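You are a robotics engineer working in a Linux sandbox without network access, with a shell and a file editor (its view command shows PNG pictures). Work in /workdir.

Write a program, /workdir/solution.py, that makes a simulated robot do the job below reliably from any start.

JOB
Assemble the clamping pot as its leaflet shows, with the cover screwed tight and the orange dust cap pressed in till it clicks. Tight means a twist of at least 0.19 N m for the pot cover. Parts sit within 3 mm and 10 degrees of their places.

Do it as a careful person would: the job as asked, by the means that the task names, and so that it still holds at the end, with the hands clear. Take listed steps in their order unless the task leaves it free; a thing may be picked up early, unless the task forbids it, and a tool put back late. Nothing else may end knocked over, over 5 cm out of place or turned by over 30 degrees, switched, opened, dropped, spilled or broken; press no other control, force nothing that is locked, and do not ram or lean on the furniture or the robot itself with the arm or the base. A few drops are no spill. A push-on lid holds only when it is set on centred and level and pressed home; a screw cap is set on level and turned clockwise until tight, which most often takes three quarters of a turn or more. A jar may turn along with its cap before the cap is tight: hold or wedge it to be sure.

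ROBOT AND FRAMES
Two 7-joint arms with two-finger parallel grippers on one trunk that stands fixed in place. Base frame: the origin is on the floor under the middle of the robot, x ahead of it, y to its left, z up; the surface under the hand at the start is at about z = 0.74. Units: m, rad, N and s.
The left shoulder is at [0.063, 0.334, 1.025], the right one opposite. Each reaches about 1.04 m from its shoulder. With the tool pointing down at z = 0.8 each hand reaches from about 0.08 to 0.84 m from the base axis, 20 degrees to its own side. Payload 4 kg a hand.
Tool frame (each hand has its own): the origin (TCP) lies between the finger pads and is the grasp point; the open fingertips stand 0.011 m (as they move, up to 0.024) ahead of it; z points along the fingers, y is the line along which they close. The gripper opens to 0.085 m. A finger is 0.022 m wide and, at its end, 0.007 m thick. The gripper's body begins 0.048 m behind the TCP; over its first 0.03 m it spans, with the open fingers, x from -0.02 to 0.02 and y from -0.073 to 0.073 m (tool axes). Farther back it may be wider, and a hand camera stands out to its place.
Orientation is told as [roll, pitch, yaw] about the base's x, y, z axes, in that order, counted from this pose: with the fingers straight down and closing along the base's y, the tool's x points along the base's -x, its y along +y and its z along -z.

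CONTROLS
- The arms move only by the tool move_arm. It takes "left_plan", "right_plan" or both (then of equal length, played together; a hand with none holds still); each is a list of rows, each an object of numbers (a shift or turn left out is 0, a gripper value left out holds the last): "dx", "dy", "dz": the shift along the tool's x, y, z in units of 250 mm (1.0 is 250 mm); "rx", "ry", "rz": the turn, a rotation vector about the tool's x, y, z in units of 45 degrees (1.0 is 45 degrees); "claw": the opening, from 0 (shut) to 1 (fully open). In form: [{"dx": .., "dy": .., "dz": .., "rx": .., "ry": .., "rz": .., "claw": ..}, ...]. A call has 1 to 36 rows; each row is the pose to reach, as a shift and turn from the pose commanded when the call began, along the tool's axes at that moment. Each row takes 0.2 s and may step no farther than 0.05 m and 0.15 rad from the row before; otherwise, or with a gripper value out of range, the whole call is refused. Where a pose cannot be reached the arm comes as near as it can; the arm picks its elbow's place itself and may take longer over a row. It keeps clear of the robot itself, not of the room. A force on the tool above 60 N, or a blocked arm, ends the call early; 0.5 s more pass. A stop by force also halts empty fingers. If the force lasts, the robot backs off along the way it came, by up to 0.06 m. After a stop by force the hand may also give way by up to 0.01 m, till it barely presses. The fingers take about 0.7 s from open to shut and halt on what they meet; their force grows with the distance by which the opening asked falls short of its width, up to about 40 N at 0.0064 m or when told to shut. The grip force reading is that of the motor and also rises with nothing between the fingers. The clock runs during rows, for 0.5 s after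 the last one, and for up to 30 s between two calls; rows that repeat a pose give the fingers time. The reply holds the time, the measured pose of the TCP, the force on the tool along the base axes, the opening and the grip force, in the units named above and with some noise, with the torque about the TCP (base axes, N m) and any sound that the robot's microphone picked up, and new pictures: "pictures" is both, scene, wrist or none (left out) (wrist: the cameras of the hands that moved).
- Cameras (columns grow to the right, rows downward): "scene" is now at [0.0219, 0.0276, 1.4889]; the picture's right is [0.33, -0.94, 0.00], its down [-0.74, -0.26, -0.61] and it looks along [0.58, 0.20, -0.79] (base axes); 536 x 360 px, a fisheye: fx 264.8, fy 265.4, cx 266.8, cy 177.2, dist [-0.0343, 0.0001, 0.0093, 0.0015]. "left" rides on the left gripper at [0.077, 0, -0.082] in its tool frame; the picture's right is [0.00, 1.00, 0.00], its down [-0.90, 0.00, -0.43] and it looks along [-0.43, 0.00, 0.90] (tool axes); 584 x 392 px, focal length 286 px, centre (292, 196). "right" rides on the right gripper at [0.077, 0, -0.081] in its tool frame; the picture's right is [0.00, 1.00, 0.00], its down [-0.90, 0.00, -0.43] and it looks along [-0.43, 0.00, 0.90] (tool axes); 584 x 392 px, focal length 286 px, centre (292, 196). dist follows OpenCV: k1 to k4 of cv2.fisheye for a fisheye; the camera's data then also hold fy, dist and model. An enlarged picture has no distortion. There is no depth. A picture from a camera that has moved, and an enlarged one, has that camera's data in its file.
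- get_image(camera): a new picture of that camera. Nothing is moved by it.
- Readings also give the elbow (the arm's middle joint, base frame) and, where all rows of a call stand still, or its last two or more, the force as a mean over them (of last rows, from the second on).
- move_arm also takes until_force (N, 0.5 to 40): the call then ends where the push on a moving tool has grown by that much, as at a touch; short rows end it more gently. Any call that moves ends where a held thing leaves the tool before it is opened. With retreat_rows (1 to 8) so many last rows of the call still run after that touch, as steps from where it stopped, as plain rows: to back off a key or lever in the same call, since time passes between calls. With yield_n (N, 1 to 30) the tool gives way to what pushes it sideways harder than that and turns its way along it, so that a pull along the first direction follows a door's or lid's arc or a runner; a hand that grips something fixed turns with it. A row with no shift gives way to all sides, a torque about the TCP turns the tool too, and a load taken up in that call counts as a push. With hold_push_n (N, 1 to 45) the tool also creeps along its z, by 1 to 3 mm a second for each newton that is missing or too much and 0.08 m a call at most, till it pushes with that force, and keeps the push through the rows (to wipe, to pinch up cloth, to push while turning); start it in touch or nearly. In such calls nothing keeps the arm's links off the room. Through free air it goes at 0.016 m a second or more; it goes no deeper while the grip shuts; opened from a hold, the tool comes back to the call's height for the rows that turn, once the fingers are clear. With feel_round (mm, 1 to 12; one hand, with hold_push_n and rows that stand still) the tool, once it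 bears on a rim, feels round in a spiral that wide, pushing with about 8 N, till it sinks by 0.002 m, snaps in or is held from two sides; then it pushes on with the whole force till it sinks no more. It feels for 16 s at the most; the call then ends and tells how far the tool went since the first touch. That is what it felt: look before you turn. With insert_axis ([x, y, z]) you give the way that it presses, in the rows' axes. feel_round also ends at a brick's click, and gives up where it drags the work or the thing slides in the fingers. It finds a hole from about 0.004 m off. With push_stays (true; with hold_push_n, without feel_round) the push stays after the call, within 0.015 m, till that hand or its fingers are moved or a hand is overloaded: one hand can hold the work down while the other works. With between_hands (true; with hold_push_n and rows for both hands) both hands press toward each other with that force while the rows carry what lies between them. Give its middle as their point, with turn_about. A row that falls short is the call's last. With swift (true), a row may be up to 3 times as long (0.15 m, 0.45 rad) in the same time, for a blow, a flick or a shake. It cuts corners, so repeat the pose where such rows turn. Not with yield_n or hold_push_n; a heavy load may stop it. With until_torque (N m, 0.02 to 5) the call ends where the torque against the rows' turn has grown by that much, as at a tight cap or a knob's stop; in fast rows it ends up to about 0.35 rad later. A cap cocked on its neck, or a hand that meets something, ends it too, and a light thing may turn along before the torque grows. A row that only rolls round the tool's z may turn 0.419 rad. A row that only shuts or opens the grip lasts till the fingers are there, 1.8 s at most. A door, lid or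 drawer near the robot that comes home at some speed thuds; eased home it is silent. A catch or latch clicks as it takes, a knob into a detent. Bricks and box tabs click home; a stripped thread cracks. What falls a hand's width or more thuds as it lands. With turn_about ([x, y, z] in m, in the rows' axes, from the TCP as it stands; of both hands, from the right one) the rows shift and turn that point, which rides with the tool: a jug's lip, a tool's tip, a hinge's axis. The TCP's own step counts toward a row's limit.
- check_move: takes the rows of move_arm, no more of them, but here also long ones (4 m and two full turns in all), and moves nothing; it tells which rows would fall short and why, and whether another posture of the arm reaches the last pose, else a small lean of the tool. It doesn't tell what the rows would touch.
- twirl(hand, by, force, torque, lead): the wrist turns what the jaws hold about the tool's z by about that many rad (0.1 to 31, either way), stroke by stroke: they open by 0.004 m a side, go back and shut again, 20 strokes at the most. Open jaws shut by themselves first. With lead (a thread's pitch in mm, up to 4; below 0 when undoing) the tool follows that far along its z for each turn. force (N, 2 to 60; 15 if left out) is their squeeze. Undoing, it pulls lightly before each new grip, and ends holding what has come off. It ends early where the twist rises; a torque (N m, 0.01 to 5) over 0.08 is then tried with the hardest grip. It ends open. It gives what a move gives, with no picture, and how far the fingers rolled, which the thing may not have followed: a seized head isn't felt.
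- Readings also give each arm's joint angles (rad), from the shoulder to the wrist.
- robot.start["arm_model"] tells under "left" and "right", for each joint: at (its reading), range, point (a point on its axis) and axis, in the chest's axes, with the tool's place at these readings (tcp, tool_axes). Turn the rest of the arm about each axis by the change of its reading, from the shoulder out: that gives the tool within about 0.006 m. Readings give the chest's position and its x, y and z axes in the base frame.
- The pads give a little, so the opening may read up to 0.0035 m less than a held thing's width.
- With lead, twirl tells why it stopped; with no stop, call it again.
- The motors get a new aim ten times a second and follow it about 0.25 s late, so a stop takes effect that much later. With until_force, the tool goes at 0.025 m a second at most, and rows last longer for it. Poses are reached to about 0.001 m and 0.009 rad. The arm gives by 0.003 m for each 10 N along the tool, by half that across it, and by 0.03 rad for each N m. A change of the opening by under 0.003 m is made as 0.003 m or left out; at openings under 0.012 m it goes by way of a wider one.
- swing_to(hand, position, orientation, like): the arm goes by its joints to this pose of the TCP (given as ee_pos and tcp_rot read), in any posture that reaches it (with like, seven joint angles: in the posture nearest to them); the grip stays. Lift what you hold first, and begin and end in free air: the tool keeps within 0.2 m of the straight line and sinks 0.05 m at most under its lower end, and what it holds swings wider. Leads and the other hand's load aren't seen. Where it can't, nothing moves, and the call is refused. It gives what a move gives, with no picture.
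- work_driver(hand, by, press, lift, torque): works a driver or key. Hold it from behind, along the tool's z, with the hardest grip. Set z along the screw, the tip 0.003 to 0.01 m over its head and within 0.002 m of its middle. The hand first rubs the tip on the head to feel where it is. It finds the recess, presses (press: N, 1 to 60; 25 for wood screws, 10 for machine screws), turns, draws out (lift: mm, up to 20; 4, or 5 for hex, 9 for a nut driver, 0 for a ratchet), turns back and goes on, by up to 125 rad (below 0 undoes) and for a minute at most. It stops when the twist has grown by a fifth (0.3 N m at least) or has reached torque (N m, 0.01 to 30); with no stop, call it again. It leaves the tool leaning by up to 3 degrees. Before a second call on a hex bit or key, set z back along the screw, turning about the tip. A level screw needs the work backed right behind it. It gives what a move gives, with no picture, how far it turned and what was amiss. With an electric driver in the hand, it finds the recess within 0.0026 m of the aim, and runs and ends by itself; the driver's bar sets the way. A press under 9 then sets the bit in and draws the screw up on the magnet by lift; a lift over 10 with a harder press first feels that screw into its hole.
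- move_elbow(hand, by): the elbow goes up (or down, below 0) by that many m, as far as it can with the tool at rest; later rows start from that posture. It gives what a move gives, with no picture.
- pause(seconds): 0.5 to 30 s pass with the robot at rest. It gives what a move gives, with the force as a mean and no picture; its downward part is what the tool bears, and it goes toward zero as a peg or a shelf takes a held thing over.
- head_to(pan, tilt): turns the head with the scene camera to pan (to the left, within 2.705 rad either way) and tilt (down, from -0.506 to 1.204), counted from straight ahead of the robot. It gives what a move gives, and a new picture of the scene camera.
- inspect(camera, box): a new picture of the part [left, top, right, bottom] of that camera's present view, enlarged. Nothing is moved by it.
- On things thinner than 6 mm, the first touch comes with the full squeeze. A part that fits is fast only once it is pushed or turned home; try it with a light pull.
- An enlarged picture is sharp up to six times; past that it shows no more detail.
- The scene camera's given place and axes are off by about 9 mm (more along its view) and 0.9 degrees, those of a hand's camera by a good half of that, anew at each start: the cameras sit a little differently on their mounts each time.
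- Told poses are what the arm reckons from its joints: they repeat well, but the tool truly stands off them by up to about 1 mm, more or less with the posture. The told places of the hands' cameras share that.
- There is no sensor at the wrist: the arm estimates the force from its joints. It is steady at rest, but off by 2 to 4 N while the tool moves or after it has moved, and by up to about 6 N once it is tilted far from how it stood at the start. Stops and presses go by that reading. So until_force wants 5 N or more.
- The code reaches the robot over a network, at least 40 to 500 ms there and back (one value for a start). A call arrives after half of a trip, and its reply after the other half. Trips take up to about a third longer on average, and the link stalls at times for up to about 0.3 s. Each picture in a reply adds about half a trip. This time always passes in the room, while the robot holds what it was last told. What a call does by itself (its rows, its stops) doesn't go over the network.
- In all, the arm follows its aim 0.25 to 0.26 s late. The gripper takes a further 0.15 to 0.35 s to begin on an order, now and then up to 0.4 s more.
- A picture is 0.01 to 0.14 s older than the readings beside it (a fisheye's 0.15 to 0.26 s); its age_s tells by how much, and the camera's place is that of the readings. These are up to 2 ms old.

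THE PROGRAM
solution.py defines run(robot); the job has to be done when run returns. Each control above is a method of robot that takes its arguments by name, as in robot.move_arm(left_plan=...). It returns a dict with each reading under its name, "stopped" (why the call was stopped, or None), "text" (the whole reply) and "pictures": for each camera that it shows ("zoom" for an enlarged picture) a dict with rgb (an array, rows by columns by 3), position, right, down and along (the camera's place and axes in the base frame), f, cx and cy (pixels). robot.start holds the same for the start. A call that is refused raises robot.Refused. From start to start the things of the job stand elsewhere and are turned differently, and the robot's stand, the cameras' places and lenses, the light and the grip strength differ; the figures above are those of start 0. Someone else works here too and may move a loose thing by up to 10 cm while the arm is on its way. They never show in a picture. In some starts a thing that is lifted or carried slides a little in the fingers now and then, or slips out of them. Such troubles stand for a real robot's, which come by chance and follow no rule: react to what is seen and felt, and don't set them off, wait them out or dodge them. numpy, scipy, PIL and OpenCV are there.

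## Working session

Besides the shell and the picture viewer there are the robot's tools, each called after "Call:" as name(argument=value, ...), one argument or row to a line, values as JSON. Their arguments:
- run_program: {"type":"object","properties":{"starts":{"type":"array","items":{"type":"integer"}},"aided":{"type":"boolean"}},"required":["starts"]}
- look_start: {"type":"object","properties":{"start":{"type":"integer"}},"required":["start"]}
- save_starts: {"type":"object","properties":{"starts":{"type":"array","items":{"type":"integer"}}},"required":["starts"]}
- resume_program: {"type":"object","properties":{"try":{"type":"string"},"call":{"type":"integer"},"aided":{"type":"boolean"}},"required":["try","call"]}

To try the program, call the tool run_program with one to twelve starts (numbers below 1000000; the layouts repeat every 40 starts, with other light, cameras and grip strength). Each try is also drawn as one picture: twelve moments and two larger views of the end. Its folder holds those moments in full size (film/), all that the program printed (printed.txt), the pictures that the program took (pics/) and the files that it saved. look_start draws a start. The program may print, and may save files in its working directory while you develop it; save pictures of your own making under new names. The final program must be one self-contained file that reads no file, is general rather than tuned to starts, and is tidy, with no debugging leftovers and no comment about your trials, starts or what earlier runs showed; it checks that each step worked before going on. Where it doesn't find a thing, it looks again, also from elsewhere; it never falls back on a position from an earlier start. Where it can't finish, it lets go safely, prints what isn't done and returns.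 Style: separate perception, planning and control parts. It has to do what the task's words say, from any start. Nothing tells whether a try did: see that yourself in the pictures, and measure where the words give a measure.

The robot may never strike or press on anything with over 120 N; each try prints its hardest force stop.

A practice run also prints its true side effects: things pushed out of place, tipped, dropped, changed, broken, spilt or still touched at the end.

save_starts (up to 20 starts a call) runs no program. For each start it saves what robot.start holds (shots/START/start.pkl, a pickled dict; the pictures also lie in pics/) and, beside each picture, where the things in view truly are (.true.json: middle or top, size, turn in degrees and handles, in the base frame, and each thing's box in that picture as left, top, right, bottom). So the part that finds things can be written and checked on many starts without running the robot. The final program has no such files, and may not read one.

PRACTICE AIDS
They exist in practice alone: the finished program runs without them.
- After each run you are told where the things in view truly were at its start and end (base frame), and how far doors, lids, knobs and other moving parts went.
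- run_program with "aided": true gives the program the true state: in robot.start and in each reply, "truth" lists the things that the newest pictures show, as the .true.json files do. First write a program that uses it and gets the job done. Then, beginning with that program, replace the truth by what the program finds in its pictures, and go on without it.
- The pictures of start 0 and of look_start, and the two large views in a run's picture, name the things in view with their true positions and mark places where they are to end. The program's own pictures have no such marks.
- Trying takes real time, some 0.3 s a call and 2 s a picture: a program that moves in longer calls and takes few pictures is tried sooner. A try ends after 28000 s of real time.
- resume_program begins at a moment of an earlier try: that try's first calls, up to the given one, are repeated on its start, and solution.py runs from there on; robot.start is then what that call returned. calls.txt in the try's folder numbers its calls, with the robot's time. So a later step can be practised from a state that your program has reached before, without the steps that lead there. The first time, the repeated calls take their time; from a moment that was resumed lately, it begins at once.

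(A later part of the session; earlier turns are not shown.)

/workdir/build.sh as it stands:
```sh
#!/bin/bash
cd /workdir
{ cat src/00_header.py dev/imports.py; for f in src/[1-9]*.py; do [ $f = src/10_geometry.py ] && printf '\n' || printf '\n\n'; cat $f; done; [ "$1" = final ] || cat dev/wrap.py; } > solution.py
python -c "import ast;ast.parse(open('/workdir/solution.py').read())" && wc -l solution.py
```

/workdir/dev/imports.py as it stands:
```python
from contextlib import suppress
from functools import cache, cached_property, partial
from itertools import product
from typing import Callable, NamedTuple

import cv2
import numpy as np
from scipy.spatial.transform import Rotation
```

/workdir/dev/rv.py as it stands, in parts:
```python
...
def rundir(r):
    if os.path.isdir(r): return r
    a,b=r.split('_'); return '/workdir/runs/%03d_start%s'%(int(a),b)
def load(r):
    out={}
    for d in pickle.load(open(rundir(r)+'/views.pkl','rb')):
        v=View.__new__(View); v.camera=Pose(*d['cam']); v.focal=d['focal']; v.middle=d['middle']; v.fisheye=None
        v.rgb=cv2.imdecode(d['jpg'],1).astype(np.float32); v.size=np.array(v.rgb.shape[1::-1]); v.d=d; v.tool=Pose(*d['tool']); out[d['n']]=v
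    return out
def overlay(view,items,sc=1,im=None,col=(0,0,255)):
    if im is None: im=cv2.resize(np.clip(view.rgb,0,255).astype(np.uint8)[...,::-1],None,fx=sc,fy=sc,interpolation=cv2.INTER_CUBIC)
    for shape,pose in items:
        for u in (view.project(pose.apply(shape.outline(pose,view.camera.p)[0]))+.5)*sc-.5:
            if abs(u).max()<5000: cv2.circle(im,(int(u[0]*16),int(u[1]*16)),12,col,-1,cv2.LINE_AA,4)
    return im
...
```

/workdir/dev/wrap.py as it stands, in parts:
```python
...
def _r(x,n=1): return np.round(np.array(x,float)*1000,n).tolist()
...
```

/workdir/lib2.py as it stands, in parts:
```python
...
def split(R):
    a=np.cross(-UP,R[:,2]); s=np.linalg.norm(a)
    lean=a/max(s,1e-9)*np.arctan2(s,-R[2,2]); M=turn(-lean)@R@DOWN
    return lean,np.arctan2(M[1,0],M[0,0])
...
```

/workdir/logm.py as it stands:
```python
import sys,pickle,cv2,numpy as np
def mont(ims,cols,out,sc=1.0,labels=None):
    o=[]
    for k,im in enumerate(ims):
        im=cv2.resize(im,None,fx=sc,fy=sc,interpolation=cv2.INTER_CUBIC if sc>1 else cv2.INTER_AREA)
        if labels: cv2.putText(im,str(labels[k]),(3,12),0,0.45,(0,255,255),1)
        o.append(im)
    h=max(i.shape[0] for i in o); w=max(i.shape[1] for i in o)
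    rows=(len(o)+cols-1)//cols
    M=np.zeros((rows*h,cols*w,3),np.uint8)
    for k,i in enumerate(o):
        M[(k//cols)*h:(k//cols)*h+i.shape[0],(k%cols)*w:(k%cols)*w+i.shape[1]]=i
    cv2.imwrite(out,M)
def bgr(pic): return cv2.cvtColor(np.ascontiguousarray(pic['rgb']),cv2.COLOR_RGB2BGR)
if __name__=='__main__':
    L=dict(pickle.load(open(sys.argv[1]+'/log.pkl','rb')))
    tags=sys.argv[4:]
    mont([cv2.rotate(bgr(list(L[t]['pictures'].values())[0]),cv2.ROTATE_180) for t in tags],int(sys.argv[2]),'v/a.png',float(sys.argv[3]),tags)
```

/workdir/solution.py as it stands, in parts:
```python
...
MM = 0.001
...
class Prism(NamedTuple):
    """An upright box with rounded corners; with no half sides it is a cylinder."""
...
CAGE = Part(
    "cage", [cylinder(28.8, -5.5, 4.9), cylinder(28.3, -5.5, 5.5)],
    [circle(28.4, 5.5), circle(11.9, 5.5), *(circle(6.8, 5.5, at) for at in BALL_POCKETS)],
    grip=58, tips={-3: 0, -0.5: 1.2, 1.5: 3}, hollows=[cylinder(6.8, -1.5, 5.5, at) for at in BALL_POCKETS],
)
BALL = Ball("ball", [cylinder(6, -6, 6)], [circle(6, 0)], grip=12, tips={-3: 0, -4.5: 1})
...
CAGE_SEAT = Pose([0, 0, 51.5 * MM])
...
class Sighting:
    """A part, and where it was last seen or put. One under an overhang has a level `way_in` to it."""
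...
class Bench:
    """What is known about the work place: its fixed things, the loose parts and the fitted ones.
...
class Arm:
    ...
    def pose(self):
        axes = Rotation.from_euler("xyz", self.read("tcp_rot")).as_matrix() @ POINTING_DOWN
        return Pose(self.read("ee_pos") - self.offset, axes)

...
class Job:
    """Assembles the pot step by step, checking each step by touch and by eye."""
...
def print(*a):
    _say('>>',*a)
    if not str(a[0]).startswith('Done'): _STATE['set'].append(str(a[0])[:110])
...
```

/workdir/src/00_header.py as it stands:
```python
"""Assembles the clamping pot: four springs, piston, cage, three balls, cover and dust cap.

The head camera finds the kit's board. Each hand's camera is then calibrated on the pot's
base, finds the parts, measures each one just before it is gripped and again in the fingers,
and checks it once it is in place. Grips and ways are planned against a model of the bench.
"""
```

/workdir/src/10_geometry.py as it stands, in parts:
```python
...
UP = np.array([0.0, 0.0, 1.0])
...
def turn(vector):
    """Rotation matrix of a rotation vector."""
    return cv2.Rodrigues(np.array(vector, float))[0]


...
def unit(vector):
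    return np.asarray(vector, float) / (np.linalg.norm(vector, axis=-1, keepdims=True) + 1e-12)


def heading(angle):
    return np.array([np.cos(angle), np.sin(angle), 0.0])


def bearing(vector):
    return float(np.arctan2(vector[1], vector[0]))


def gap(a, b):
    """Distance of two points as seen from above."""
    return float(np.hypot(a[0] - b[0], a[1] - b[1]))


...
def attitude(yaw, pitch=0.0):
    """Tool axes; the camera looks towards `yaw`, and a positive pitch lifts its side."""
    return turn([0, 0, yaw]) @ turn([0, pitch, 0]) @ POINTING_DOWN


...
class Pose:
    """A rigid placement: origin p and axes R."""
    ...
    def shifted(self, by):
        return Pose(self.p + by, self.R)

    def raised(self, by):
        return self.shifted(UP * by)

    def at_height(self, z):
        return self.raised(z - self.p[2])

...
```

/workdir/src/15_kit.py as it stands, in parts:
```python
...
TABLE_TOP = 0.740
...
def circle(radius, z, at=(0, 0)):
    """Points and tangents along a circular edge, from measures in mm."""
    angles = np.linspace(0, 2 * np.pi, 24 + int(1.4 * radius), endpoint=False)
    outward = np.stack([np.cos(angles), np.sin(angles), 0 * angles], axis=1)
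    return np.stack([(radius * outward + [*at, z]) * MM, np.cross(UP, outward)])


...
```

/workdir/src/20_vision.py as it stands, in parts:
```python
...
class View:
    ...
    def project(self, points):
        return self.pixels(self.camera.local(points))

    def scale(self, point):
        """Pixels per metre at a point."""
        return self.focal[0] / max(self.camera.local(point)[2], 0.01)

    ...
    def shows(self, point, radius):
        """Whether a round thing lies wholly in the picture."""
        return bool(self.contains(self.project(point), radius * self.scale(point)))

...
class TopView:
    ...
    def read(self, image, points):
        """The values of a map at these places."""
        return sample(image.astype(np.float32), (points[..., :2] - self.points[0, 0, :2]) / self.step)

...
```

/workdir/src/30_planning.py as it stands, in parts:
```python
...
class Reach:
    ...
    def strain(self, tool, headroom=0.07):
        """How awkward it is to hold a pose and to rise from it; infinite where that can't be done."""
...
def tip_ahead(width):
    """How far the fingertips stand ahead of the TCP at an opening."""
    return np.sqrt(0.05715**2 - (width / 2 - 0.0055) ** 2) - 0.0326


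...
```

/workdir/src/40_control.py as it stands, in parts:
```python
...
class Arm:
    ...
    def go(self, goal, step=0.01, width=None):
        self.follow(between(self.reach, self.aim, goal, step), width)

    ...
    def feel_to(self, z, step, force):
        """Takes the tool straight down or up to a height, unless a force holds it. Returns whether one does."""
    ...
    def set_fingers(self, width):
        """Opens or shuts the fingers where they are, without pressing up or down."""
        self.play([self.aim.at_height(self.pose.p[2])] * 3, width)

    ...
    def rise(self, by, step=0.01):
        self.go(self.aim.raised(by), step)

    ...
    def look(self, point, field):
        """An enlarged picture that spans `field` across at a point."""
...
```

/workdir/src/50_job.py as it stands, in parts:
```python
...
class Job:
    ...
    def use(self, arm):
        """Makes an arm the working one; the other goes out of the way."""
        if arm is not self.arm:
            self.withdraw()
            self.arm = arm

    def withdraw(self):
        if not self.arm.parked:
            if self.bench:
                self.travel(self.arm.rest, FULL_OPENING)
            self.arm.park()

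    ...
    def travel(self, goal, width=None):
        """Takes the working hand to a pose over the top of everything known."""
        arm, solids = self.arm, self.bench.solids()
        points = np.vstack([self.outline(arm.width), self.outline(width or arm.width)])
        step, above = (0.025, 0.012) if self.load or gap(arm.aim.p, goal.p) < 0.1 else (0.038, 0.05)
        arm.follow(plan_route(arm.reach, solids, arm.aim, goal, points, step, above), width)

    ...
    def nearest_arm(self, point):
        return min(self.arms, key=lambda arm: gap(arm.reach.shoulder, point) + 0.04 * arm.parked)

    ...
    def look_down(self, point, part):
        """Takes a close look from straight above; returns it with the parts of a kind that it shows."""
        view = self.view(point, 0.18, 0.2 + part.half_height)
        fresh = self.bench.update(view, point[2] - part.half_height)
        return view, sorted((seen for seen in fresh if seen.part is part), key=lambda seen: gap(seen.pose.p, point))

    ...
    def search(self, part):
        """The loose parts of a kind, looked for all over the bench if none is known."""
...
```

View /workdir/v/a.png

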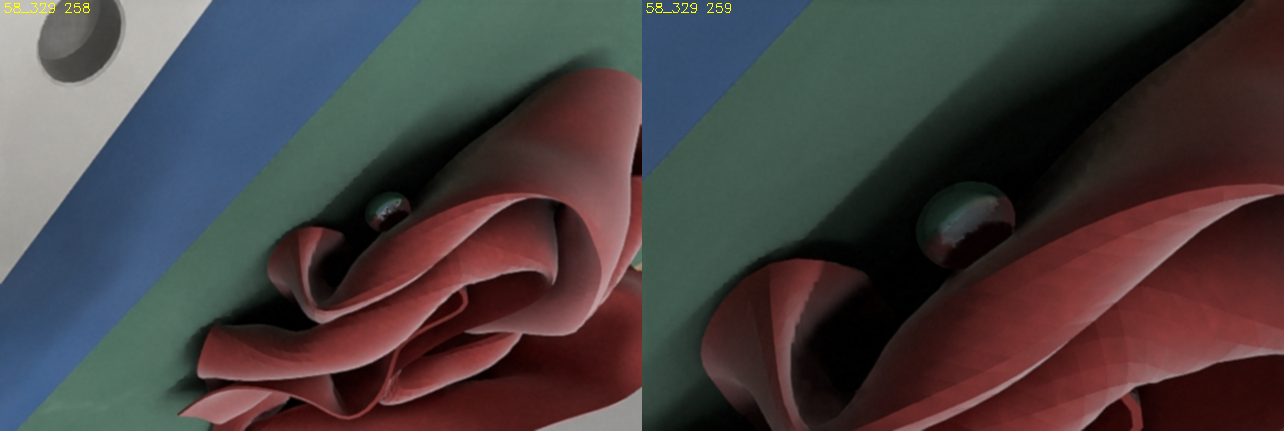

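```bash
cd /workdir && python - <<'E'
import sys; sys.path.insert(0,'dev')
from rv import *
ims=[];lab=[]
for r,ns in (('58_329',(305,307,309,313,315,317)),):
    V=load(r)
    P=np.array([0.55+.1854,-.18+.240,.746])
    for n in ns:
        v=V[n]; im=overlay(v,[],0.72); u=v.project(P)*.72
        cv2.circle(im,tuple(np.int32(u)),14,(0,255,255),1); ims.append(im); lab.append(str(n))
mont(ims,3,'/workdir/v/a.png',1.0,lab)
E
```

```text
(no output)
```

View /workdir/v/a.png

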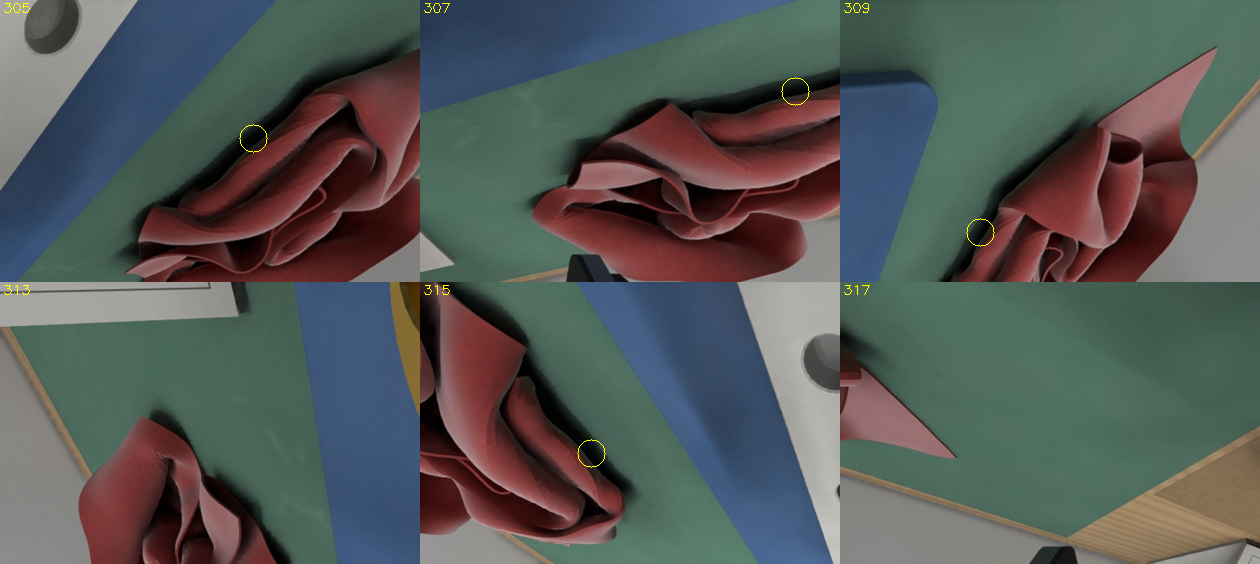

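```bash
cd /workdir && for s in 249 252 292; do echo == $s; grep -B4 -A3 "! the part slipped" runs/058_start$s/log.txt | cut -c1-150; grep -A5 "tucked (" runs/058_start$s/log.txt | cut -c1-110 | sed -n '2p;6,8p'; done; python - <<'E'
import sys; sys.path.insert(0,'dev')
from rv import *
ims=[];lab=[]
import re
for r,B in (('58_329',[.55,-.18]),('58_252',[.55,.02])):
    V=load(r); L=[l for l in open(rundir(r)+'/log.txt') if 'tucked (' in l][1]
    n=int(re.search(r'#(\d+)',L).group(1)); p=eval(re.search(r'\[.*?\]',L).group(0))
    P=np.array([B[0]+p[0]/1000,B[1]+p[1]/1000,.746])
    best=min((k for k in V if k<n-2 and V[k].shows(P,.03)),key=lambda k:gap(V[k].camera.p,P))
    for k in (best,n):
        v=V[k]; u=v.project(P); s=v.scale(P); h=int(.06*s)
        im=cv2.getRectSubPix(np.clip(v.rgb*1.3,0,255).astype(np.uint8)[...,::-1].copy(),(2*h,2*h),tuple(u)); im=cv2.resize(im,(320,320),interpolation=cv2.INTER_CUBIC)
        cv2.circle(im,(160,160),16,(0,255,255),1); ims.append(im); lab.append('%s %d %s'%(r,k,np.round((v.camera.p-P)*100).astype(int)))
mont(ims,4,'/workdir/v/a.png',1.0,lab)
E
```

```text
== 249
 162.4 #75   feel False dz 0.1 dxy [-0.1, 0.0] F [0.0, 1.0, 1.0]
 164.5 #76   fingers 0.0 -> 12.0
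 166.0 #77   feel False dz 0.7 dxy [0.3, 0.4] F [-1.0, 1.0, 0.0]
 166.0 #78     move_arm stopped in row 11 (right hand): the held thing left the tool; the commanded pose is now the measured one [] 
 168.9 #78    ! the part slipped out of the fingers q [0.48, 0.79, 0.02, 1.5, -0.03, 0.86, -0.74] at [536.0, -87.0, 806.0]
 168.9 #78 >> Setback: the part slipped out of the fingers
 174.5 #81   see cag[-64.4,159.3,5.9] q1.0 spr[-12.8,137.6,11] q0.8 bal[77.8,76.9,6] q0.8 bal[58.6,115.1,6] q0.7
 178.6 #83   see cag[-64.1,159.8,5.3] q1.0 spr[-12.8,137.6,10.9] q1.0 bal[59.5,115.2,6] q0.8
 538.2 #278   tucked ('[184.7, 240.8, -2.0] t0 y0', 0.89, '')
 567.6 #289   fingers 0.0 -> 12.0
 572.7 #291   feel False dz -0.2 dxy [0.1, 0.2] F [-0.0, -1.0, -2.0]
== 252
 642.7 #304   feel False dz 0.1 dxy [-0.3, 0.2] F [0.0, 0.0, -0.0]
 644.6 #305   fingers 0.0 -> 11.5
 646.4 #306   feel False dz 0.6 dxy [0.1, 0.5] F [0.0, -0.0, -0.0]
 646.4 #307     move_arm stopped in row 7 (left hand): the held thing left the tool; the commanded pose is now the measured one [] 
 648.5 #307    ! the part slipped out of the fingers q [0.34, 0.71, -0.2, 1.67, 0.19, 0.78, -0.28] at [496.0, 112.0, 811.0]
 648.5 #307 >> Setback: the part slipped out of the fingers
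 654.4 #310   see bal[-67.7,122.1,6] q0.7
 659.0 #312   see bal[-68.4,121.4,6] q0.8
 569.5 #272   tucked ('[184.1, 250.8, -2.0] t0 y0', 0.99, '')
 603.7 #284   fingers 0.0 -> 11.5
 609.3 #286   feel False dz 0.1 dxy [0.0, 0.0] F [-0.0, -1.0, -0.0]
== 292
 249.1 #127   feel False dz -0.3 dxy [-0.2, 0.0] F [0.0, -0.0, 1.0]
 250.9 #128   fingers 0.0 -> 12.1
 252.4 #129   feel False dz 0.5 dxy [-0.3, -0.1] F [0.0, -0.0, -1.0]
 252.4 #130     move_arm stopped in row 8 (left hand): the held thing left the tool; the commanded pose is now the measured one [] 
 254.6 #130    ! the part slipped out of the fingers q [0.1, 0.86, -0.06, 1.33, 0.07, 0.96, 0.04] at [629.0, 258.0, 809.0]
 254.6 #130 >> Setback: the part slipped out of the fingers
 260.0 #133   see spr[97.5,304.3,11] q0.5 bal[63.2,363.7,-2] q0.6 bal[-6.9,83.6,6] q0.6
 263.9 #135   see spr[96.8,304.1,10.8] q1.0 bal[63.4,363.3,-2] q0.9
 525.2 #277   tucked ('[185.1, 250.3, -2.0] t0 y0', 0.97, '')
 559.5 #289   feel False dz -0.1 dxy [-0.4, 0.2] F [-0.0, -0.0, -0.0]
 563.2 #291   inhand d [-1.2, -1.3, -0.0] rot 0.0 q0.89  
```

View /workdir/v/a.png

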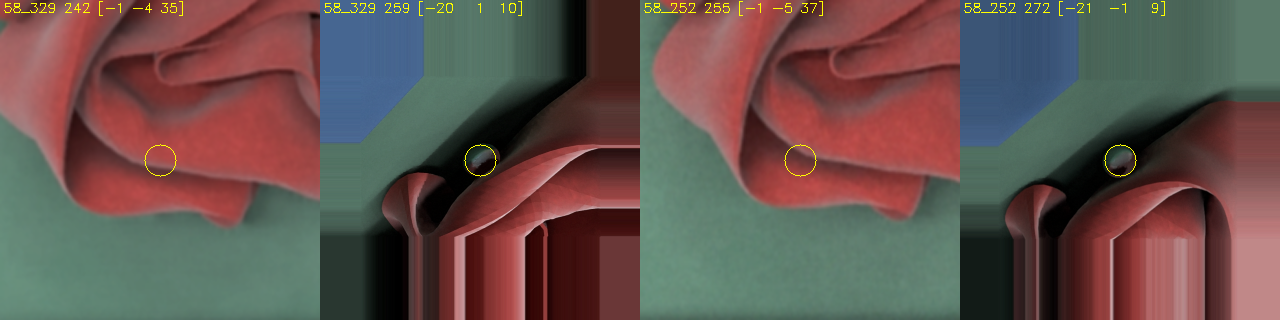

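```bash
cd /workdir && grep -h -E " cal |board yaw" runs/058_start329/log.txt runs/058_start252/log.txt | cut -c1-170; grep -n "def attitude" -A8 src/10_geometry.py; grep -n "^RED\|^GREY\|def has_colour" -A1 src/20_vision.py; grep -n "class TopView" -A26 src/20_vision.py
cat > dev/mk_resume.py <<'E'
"""python dev/mk_resume.py RUN exp.py : builds solution.py with the state of an earlier try at its tucked-ball look"""
import sys,re,os
a,b=sys.argv[1].split('_'); L=open('/workdir/runs/%03d_start%s/log.txt'%(int(a),b)).read().split('\n')
cal=[[eval(x) for x in re.findall(r'\[.*?\]',l)] for l in L if ' cal ' in l][-2:]
by=[l for l in L if 'board yaw' in l][0]; yaw=float(by.split('yaw')[1].split()[0]); off=eval(re.search(r'\[.*?\]',by).group(0))
t=[l for l in L if 'tucked (' in l][1]; n=int(re.search(r'#(\d+)',t).group(1)); p=eval(re.search(r'\[.*?\]',t).group(0))
src=f'''
def restore(robot):
    job=Job(robot); cal={cal}
    job.bench=Bench(Pose(np.array(cal[0][2])*MM,turn(UP*{yaw})),[Prism(0.,.27,0.,(.05,.23),(.27,-.17))])
    job.bench.fitted=[Sighting(CAGE,job.bench.base@CAGE_SEAT)]
    job.bench.loose=[]
    job.arms[1].offset=np.array({off})*MM
    for arm,c in zip(job.arms,cal):
        arm.skew=Pose(np.array(c[0])*MM,turn(np.array(c[1])*MM)); arm.aim=arm.pose; arm.parked=arm.pose.p[2]>1.0
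        if not arm.parked: job.arm=arm
    return job,Sighting(BALL,Pose(job.bench.base.p+np.array({p})*MM),way_in=np.array([.035,0,0]))
'''
os.system('cd /workdir && ./build.sh >/dev/null')
open('/workdir/solution.py','a').write(src+open(sys.argv[2]).read()); print('resume at',n)
E
```

```text
  41.9 #15 cal 5 [3.9, -1.8, -9.8] [11.5, 1.9, -5.4] [549.9, -179.9, 748.0] t0 y0 yaw 0.0015 q0.98
  86.5 #35 cal 5 [4.4, -1.6, 5.3] [0.4, -1.2, 4.0] [551.6, -179.0, 748.0] t0 y0 yaw 0.0005 q0.98
  94.3 #39 board yaw 0.0001 offset [1.7, 0.9, 0.0]
  45.6 #15 cal 5 [-4.7, -0.8, -14.2] [-0.7, 4.5, 7.4] [550.5, 19.5, 748.0] t0 y0 yaw 0.0031 q0.97
  95.3 #35 cal 5 [1.5, -0.4, -16.5] [7.2, -6.6, 15.3] [549.4, 21.0, 748.0] t0 y-1 yaw -0.0150 q0.95
 104.1 #39 board yaw 0.0008 offset [-1.1, 1.6, 0.0]
50:def attitude(yaw, pitch=0.0):
51-    """Tool axes; the camera looks towards `yaw`, and a positive pitch lifts its side."""
52-    return turn([0, 0, yaw]) @ turn([0, pitch, 0]) @ POINTING_DOWN
53-
54-
55-def tipped(tilt, yaw):
56-    """Axes whose z leans from the vertical towards `yaw`."""
57-    return turn(tilt * heading(yaw + np.pi / 2))
58-
76:def has_colour(rgb, colour):
77-    (least_red, most_red), (least_blue, most_blue) = colour
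--
93:RED = (0.35, 9), (-0.3, 0.3)
94-BLUE = (-9, -0.12), (0.14, 9)
95:GREY = (-0.15, 0.15), (-0.14, 0.16)
96-
98:class TopView:
99-    """A view redrawn as a map of a level plane, with x to the right and y downward."""
100-
101-    def __init__(self, view, z, step, bounds=None):
102-        if bounds is None:
103-            corners = [view.ground_point(view.size * (corner + 1) / 2, z)[:2] for corner in CORNERS]
104-            corners = np.clip(corners, view.camera.p[:2] - 0.45, view.camera.p[:2] + 0.45)
105-            bounds = corners.min(0), corners.max(0)
106-        x, y = np.meshgrid(*(np.arange(low, high, step) for low, high in zip(*bounds)))
107-        self.step, self.points = step, np.stack([x, y, np.full_like(x, z)], axis=-1)
108-        pixels = view.project(self.points)
109-        self.valid = view.contains(pixels)
110-        self.rgb = sample(view.rgb, pixels)
111-
112-    def read(self, image, points):
113-        """The values of a map at these places."""
114-        return sample(image.astype(np.float32), (points[..., :2] - self.points[0, 0, :2]) / self.step)
115-
116-    def spots(self, radius):
117-        """Offsets (m, as complex numbers) of the pixels round a place."""
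118-        reach = int(radius / self.step) + 2
119-        line = np.arange(-reach, reach + 1) * self.step
120-        return line + 1j * line[:, None]
121-
122-    def mean(self, image, inner, outer):
123-        """For each place, the mean of a map between two distances from it."""
124-        distance = abs(self.spots(outer))
```

```bash
cd /workdir && cat > dev/e14.py <<'E'

def _run(robot):
    job,seen=restore(robot); P=seen.pose.p; way=unit(seen.way_in)
    job.use(job.nearest_arm(P)); arm=job.arm
    tool=min((Pose((P-5*MM*way),attitude(bearing(way)+s*np.pi/2)).at_height(TABLE_TOP+15*MM+tip_ahead(0)) for s in (-1,1)),key=arm.reach.strain)
    job.travel(tool.raised(.06),.05)
    _b.print('feel',arm.feel_to(tool.p[2],3*MM,8),_r(arm.pose.p-tool.p),end=' ')
    arm.look(P,.16)
    arm.set_fingers(0.); _b.print('w',arm.width,end=' ')
    arm.look(P,.16)
    arm.go(arm.aim.raised(.025),.005); arm.go(arm.aim.shifted(.04*way+UP*.005),.005)
    arm.look(P,.16)
    arm.set_fingers(.04); arm.rise(.05)
    v,found=job.look_down(P,BALL); _b.print([(_r(s.pose.p-P),s.quality) for s in found],[k['n'] for k in _VIEWS])
    job.withdraw()
E
python dev/mk_resume.py 58_329 dev/e14.py
```

```text
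resume at 259
```

Call:
resume_program(
  try="058_start329",
  call=259,
)

```text
start 329: the program ran to its end; ended at 495 s after 0 calls; force stops 0; side effects: none; picture: runs/059_start329/film.png
truly, at the start (base frame, m): die spring middle [0.55, 0.143, 0.759], turned 0.0 degrees; die spring middle [0.597, 0.176, 0.751], turned 150.0 degrees; die spring middle [0.539, 0.108, 0.759], turned 141.0 degrees; die spring middle [0.419, 0.058, 0.759], turned 164.0 degrees; pot piston middle [0.454, 0.14, 0.756], turned -42.0 degrees; ball cage middle [0.486, -0.02, 0.753], turned 81.0 degrees; steel ball middle [0.628, -0.103, 0.754], turned 128.0 degrees; steel ball middle [0.609, -0.065, 0.754], turned 132.0 degrees; pot cover middle [0.561, -0.286, 0.783], turned -87.0 degrees; dust cap middle [0.665, -0.326, 0.759], turned 139.0 degrees; clamping pot base middle [0.55, -0.18, 0.772], turned -90.0 degrees; pot kit board middle [0.52, -0.18, 0.75], turned -90.0 degrees; sliding jaw middle [0.61, 0.328, 0.751], turned 92.0 degrees; fixed jaw middle [0.61, 0.392, 0.751], turned 92.0 degrees; clamping knob middle [0.697, 0.308, 0.758], turned -90.0 degrees; aluminium billet middle [0.701, 0.39, 0.757], turned 2.0 degrees
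truly, at the end (base frame, m): die spring middle [0.535, -0.195, 0.772], turned 9.0 degrees; die spring middle [0.566, -0.195, 0.772], turned -121.0 degrees; die spring middle [0.535, -0.165, 0.772], turned 62.0 degrees; die spring middle [0.565, -0.165, 0.772], turned 154.0 degrees; pot piston middle [0.55, -0.18, 0.791], turned -51.0 degrees; ball cage middle [0.551, -0.18, 0.799], turned 30.0 degrees; steel ball middle [0.541, -0.162, 0.804], turned 119.0 degrees; steel ball middle [0.541, -0.197, 0.804], turned 74.0 degrees; steel ball middle [0.737, 0.06, 0.746], turned 103.0 degrees; pot cover middle [0.561, -0.286, 0.783], turned -87.0 degrees; dust cap middle [0.665, -0.326, 0.759], turned 139.0 degrees; clamping pot base middle [0.55, -0.18, 0.772], turned -90.0 degrees; pot kit board middle [0.52, -0.18, 0.75], turned -90.0 degrees; towel middle [0.796, 0.045, 0.759], its own corners [[0.779, 0.036, 0.741], [0.737, -0.039, 0.752], [0.846, -0.04, 0.741], [0.881, 0.163, 0.741]], 25% lying open; clamping knob middle [0.697, 0.308, 0.758], turned -90.0 degrees; sliding jaw middle [0.61, 0.328, 0.751], turned 92.0 degrees
CRASH  "solution.py", line 1613, in __init__
    self.arms = [Arm(robot, "right"), Arm(robot, "left")]
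                 ~~~^^^^^^^^^^^^^^^^
  File "solution.py", line 1476, in __init__
    self.lens = View(robot.start["pictures"][side])
                     ~~~~~~~~~~~~~~~~~~~~~~~^^^^^^
KeyError: 'right'
```

```bash
cd /workdir && python - <<'E'
p='dev/mk_resume.py'; s=open(p).read()
s=s.replace("    job=Job(robot); cal","    robot.start=dict(robot.start,pictures={{k:robot.get_image(camera=k)['pictures'][k] for k in ('left','right')}})\n    job=Job(robot); cal")
open(p,'w').write(s)
E
python dev/mk_resume.py 58_329 dev/e14.py
```

```text
resume at 259
```

Call:
resume_program(
  try="058_start329",
  call=259,
)

```text
start 329: the program ran to its end; ended at 526 s after 11 calls; force stops 0; side effects: shop towel is still touched; picture: runs/060_start329/film.png
truly, at the start (base frame, m): die spring middle [0.55, 0.143, 0.759], turned 0.0 degrees; die spring middle [0.597, 0.176, 0.751], turned 150.0 degrees; die spring middle [0.539, 0.108, 0.759], turned 141.0 degrees; die spring middle [0.419, 0.058, 0.759], turned 164.0 degrees; pot piston middle [0.454, 0.14, 0.756], turned -42.0 degrees; ball cage middle [0.486, -0.02, 0.753], turned 81.0 degrees; steel ball middle [0.628, -0.103, 0.754], turned 128.0 degrees; steel ball middle [0.609, -0.065, 0.754], turned 132.0 degrees; pot cover middle [0.561, -0.286, 0.783], turned -87.0 degrees; dust cap middle [0.665, -0.326, 0.759], turned 139.0 degrees; clamping pot base middle [0.55, -0.18, 0.772], turned -90.0 degrees; pot kit board middle [0.52, -0.18, 0.75], turned -90.0 degrees; sliding jaw middle [0.61, 0.328, 0.751], turned 92.0 degrees; fixed jaw middle [0.61, 0.392, 0.751], turned 92.0 degrees; clamping knob middle [0.697, 0.308, 0.758], turned -90.0 degrees; aluminium billet middle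 [0.701, 0.39, 0.757], turned 2.0 degrees
truly, at the end (base frame, m): pot piston middle [0.55, -0.18, 0.791], turned -51.0 degrees; ball cage middle [0.551, -0.18, 0.799], turned 30.0 degrees; steel ball middle [0.713, 0.059, 0.746], turned 29.0 degrees; pot cover middle [0.561, -0.286, 0.783], turned -87.0 degrees; dust cap middle [0.665, -0.326, 0.759], turned 139.0 degrees; towel middle [0.793, 0.05, 0.761], its own corners [[0.759, 0.039, 0.741], [0.727, -0.039, 0.768], [0.846, -0.04, 0.741], [0.881, 0.163, 0.741]], 26% lying open; sliding jaw middle [0.61, 0.328, 0.751], turned 92.0 degrees; clamping pot base middle [0.55, -0.18, 0.772], turned -90.0 degrees; pot kit board middle [0.52, -0.18, 0.75], turned -90.0 degrees; aluminium billet middle [0.701, 0.39, 0.757], turned 2.0 degrees; fixed jaw middle [0.61, 0.392, 0.751], turned 92.0 degrees; leaflet middle [0.801, -0.347, 0.873], turned -90.0 degrees
feel False [-0.0, 0.0, 0.6] w 0.004 CRASH   ~~~~~~~~~~~^^^^^^^^^^^^^^^^^^^^^^^^^^^^^^^^^^^^^^^^^^^^^^^^^^
  File "solution.py", line 1529, in follow
    stopped = self.play(poses + poses[-1:] * 2, width)
  File "solution.py", line 1524, in play
    raise Cramped(f"the {self.side} arm fell short")
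<run_path>.Cramped: the left arm fell short
```

```bash
cd /workdir && grep -v "^ *File\|^    [a-z~^]" runs/060_start329/log.txt | cut -c1-200 | head; python dev/rv.py 3 0.7 60_329 $(python -c "
import pickle;print(*[d['n'] for d in pickle.load(open('runs/060_start329/views.pkl','rb'))])") -p; grep -B3 -A25 "start 12" runs/060_start329/calls.txt | head -0; tail -12 runs/060_start329/calls.txt
```

```text
 504.2 #4 park right [-0.56, 0.14, 0.2, 1.78, -0.04, 1.23, 0.06]
 515.3 #6   feel False dz 0.6 dxy [-0.1, -0.3] F [1.0, -1.0, 1.0]
 521.7 #8   fingers 0.0 -> 4.0
 525.6 #11    ! the left arm fell short q [0.38, 1.43, 0.28, 0.03, -0.28, 1.68, -1.95] at [738.0, 61.0, 807.0]
 525.6 #11 Traceback (most recent call last):
         ~~~~^^^^^^^^^^^^^^^
                                       ~~~~~~^^^^^^^^^^^^^^^^^^^^^^^^^^^^^^^^^^^^^^^
<run_path>.Cramped: the left arm fell short

 525.6 #11 end cpu 0
259 495.2 s inspect
260 495.5 s get_image
261 495.8 s get_image
262 502.8 s move_arm
263 504.2 s swing_to
264 510.6 s move_arm
265 515.3 s move_arm
266 515.5 s inspect
267 521.7 s move_arm
268 521.9 s inspect
269 524.3 s move_arm
270 525.6 s move_arm
```

View /workdir/v/a.png

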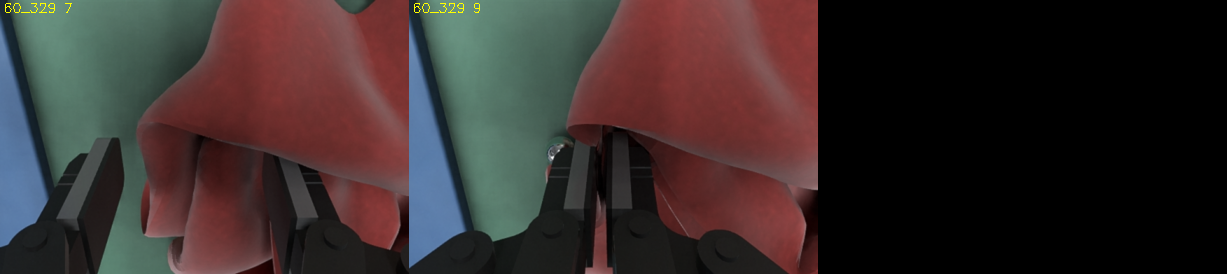

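```bash
cd /workdir && cat > dev/e14.py <<'E'

def plan_unc(bench, arms, seen, back=8, up=16):
    ahead, options = bearing(seen.way_in), []
    for lean, arm, side in product(np.arange(0.2, 0.8, 0.1), arms, (-1, 1)):
        axes = turn(-lean * heading(ahead + np.pi / 2)) @ attitude(ahead + side * np.pi / 2)
        pinch = Pose(seen.pose.p - back * MM * heading(ahead) + (up-6) * MM * UP, axes) @ Pose([0, 0, -tip_ahead(0.0)])
        drawn = pinch.shifted(0.045 * heading(ahead) + 0.025 * UP)
        options.append((arm.reach.strain(drawn) + 2*lean, lean, arm, pinch, drawn))
    return min(options, key=lambda o: o[0])[1:]
def _run(robot):
    job,seen=restore(robot); P=seen.pose.p
    lean,arm,tool,drawn=plan_unc(job.bench,job.arms,seen); job.use(arm)
    job.travel(tool.raised(.06),.045)
    _b.print(lean,arm.side,'feel',arm.feel_to(tool.p[2],3*MM,8),_r(arm.pose.p-tool.p),end=' ')
    arm.look(P,.16)
    arm.set_fingers(0.); _b.print('w',arm.width,end=' ')
    arm.go(arm.aim.at_height(drawn.p[2]),.005); arm.go(drawn,.005)
    arm.look(P,.16)
    arm.set_fingers(.04); arm.rise(.05)
    v,found=job.look_down(P,BALL); _b.print([(_r(s.pose.p-P),s.quality) for s in found],[k['n'] for k in _VIEWS])
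    job.withdraw()
E
python dev/mk_resume.py 58_329 dev/e14.py
```

```text
resume at 259
```

Call:
resume_program(
  try="058_start329",
  call=259,
)

```text
start 329: the program ran to its end; ended at 538 s after 17 calls; force stops 0; side effects: none; picture: runs/061_start329/film.png
truly, at the start (base frame, m): die spring middle [0.55, 0.143, 0.759], turned 0.0 degrees; die spring middle [0.597, 0.176, 0.751], turned 150.0 degrees; die spring middle [0.539, 0.108, 0.759], turned 141.0 degrees; die spring middle [0.419, 0.058, 0.759], turned 164.0 degrees; pot piston middle [0.454, 0.14, 0.756], turned -42.0 degrees; ball cage middle [0.486, -0.02, 0.753], turned 81.0 degrees; steel ball middle [0.628, -0.103, 0.754], turned 128.0 degrees; steel ball middle [0.609, -0.065, 0.754], turned 132.0 degrees; pot cover middle [0.561, -0.286, 0.783], turned -87.0 degrees; dust cap middle [0.665, -0.326, 0.759], turned 139.0 degrees; clamping pot base middle [0.55, -0.18, 0.772], turned -90.0 degrees; pot kit board middle [0.52, -0.18, 0.75], turned -90.0 degrees; sliding jaw middle [0.61, 0.328, 0.751], turned 92.0 degrees; fixed jaw middle [0.61, 0.392, 0.751], turned 92.0 degrees; clamping knob middle [0.697, 0.308, 0.758], turned -90.0 degrees; aluminium billet middle [0.701, 0.39, 0.757], turned 2.0 degrees
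truly, at the end (base frame, m): pot piston middle [0.55, -0.18, 0.791], turned -51.0 degrees; ball cage middle [0.551, -0.18, 0.799], turned 30.0 degrees; steel ball middle [0.706, 0.056, 0.746], turned 96.0 degrees; pot cover middle [0.561, -0.286, 0.783], turned -87.0 degrees; dust cap middle [0.665, -0.326, 0.759], turned 139.0 degrees; fixed jaw middle [0.61, 0.392, 0.751], turned 92.0 degrees
0.30000000000000004 left feel False [0.6, 0.5, -0.2] w 0.0032 [([-29.1, -3.2, -0.0], np.float64(0.875))] [7, 11, 15]
clean
```

```bash
cd /workdir && cat > dev/allv.sh <<'E'
#!/bin/bash
cd /workdir; d=$(ls -d runs/* | tail -1)
python dev/rv.py ${1:-3} ${2:-0.7} $d $(python -c "
import pickle;print(*[d['n'] for d in pickle.load(open('$d/views.pkl','rb'))][-${3:-6}:])") -p
E
chmod +x dev/allv.sh; dev/allv.sh
```

```text
(no output)
```

View /workdir/v/a.png

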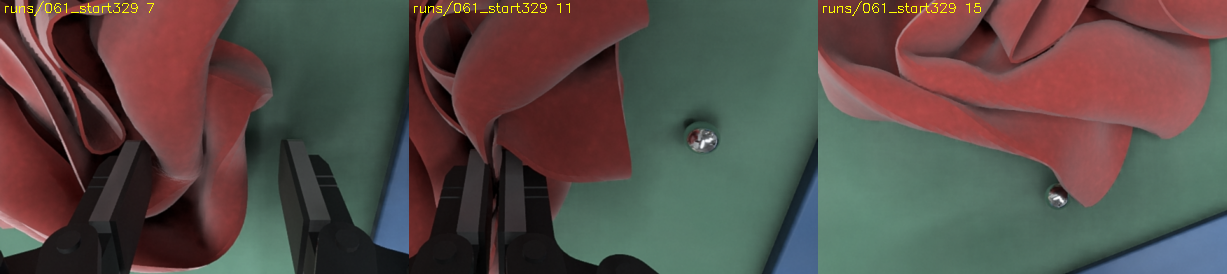

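```bash
cd /workdir && python - <<'E'
p='dev/e14.py'; s=open(p).read()
s=s.replace("""    arm.go(arm.aim.at_height(drawn.p[2]),.005); arm.go(drawn,.005)
    arm.look(P,.16)
""","""    arm.go(tool.shifted(-.018*unit(seen.way_in)),.003)
    arm.go(arm.aim.at_height(drawn.p[2]),.005); arm.go(drawn,.005); arm.feel_to(tool.p[2]+.005,3*MM,8)
    arm.look(P,.16)
""").replace("    arm.look(P,.16)\n    arm.set_fingers(0.)","    arm.set_fingers(0.)").replace("arm.set_fingers(.04)","arm.set_fingers(.025)")
open(p,'w').write(s)
E
python dev/mk_resume.py 58_329 dev/e14.py
```

```text
resume at 259
```

Call:
resume_program(
  try="058_start329",
  call=259,
)

```text
start 329: the program ran to its end; ended at 542 s after 18 calls; force stops 0; side effects: none; picture: runs/062_start329/film.png
truly, at the start (base frame, m): die spring middle [0.55, 0.143, 0.759], turned 0.0 degrees; die spring middle [0.597, 0.176, 0.751], turned 150.0 degrees; die spring middle [0.539, 0.108, 0.759], turned 141.0 degrees; die spring middle [0.419, 0.058, 0.759], turned 164.0 degrees; pot piston middle [0.454, 0.14, 0.756], turned -42.0 degrees; ball cage middle [0.486, -0.02, 0.753], turned 81.0 degrees; steel ball middle [0.628, -0.103, 0.754], turned 128.0 degrees; steel ball middle [0.609, -0.065, 0.754], turned 132.0 degrees; pot cover middle [0.561, -0.286, 0.783], turned -87.0 degrees; dust cap middle [0.665, -0.326, 0.759], turned 139.0 degrees; clamping pot base middle [0.55, -0.18, 0.772], turned -90.0 degrees; pot kit board middle [0.52, -0.18, 0.75], turned -90.0 degrees; sliding jaw middle [0.61, 0.328, 0.751], turned 92.0 degrees; fixed jaw middle [0.61, 0.392, 0.751], turned 92.0 degrees; clamping knob middle [0.697, 0.308, 0.758], turned -90.0 degrees; aluminium billet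 middle [0.701, 0.39, 0.757], turned 2.0 degrees
truly, at the end (base frame, m): pot piston middle [0.55, -0.18, 0.791], turned -51.0 degrees; ball cage middle [0.551, -0.18, 0.799], turned 30.0 degrees; steel ball middle [0.694, 0.058, 0.746], turned 52.0 degrees; pot cover middle [0.561, -0.286, 0.783], turned -87.0 degrees; dust cap middle [0.665, -0.326, 0.759], turned 139.0 degrees; fixed jaw middle [0.61, 0.392, 0.751], turned 92.0 degrees
0.30000000000000004 left feel False [-0.4, 0.6, -0.1] w 0.0032 [([-43.3, -2.4, -0.0], np.float64(0.46875))] [12, 16]
clean
```

```bash
cd /workdir && dev/allv.sh
```

```text
(no output)
```

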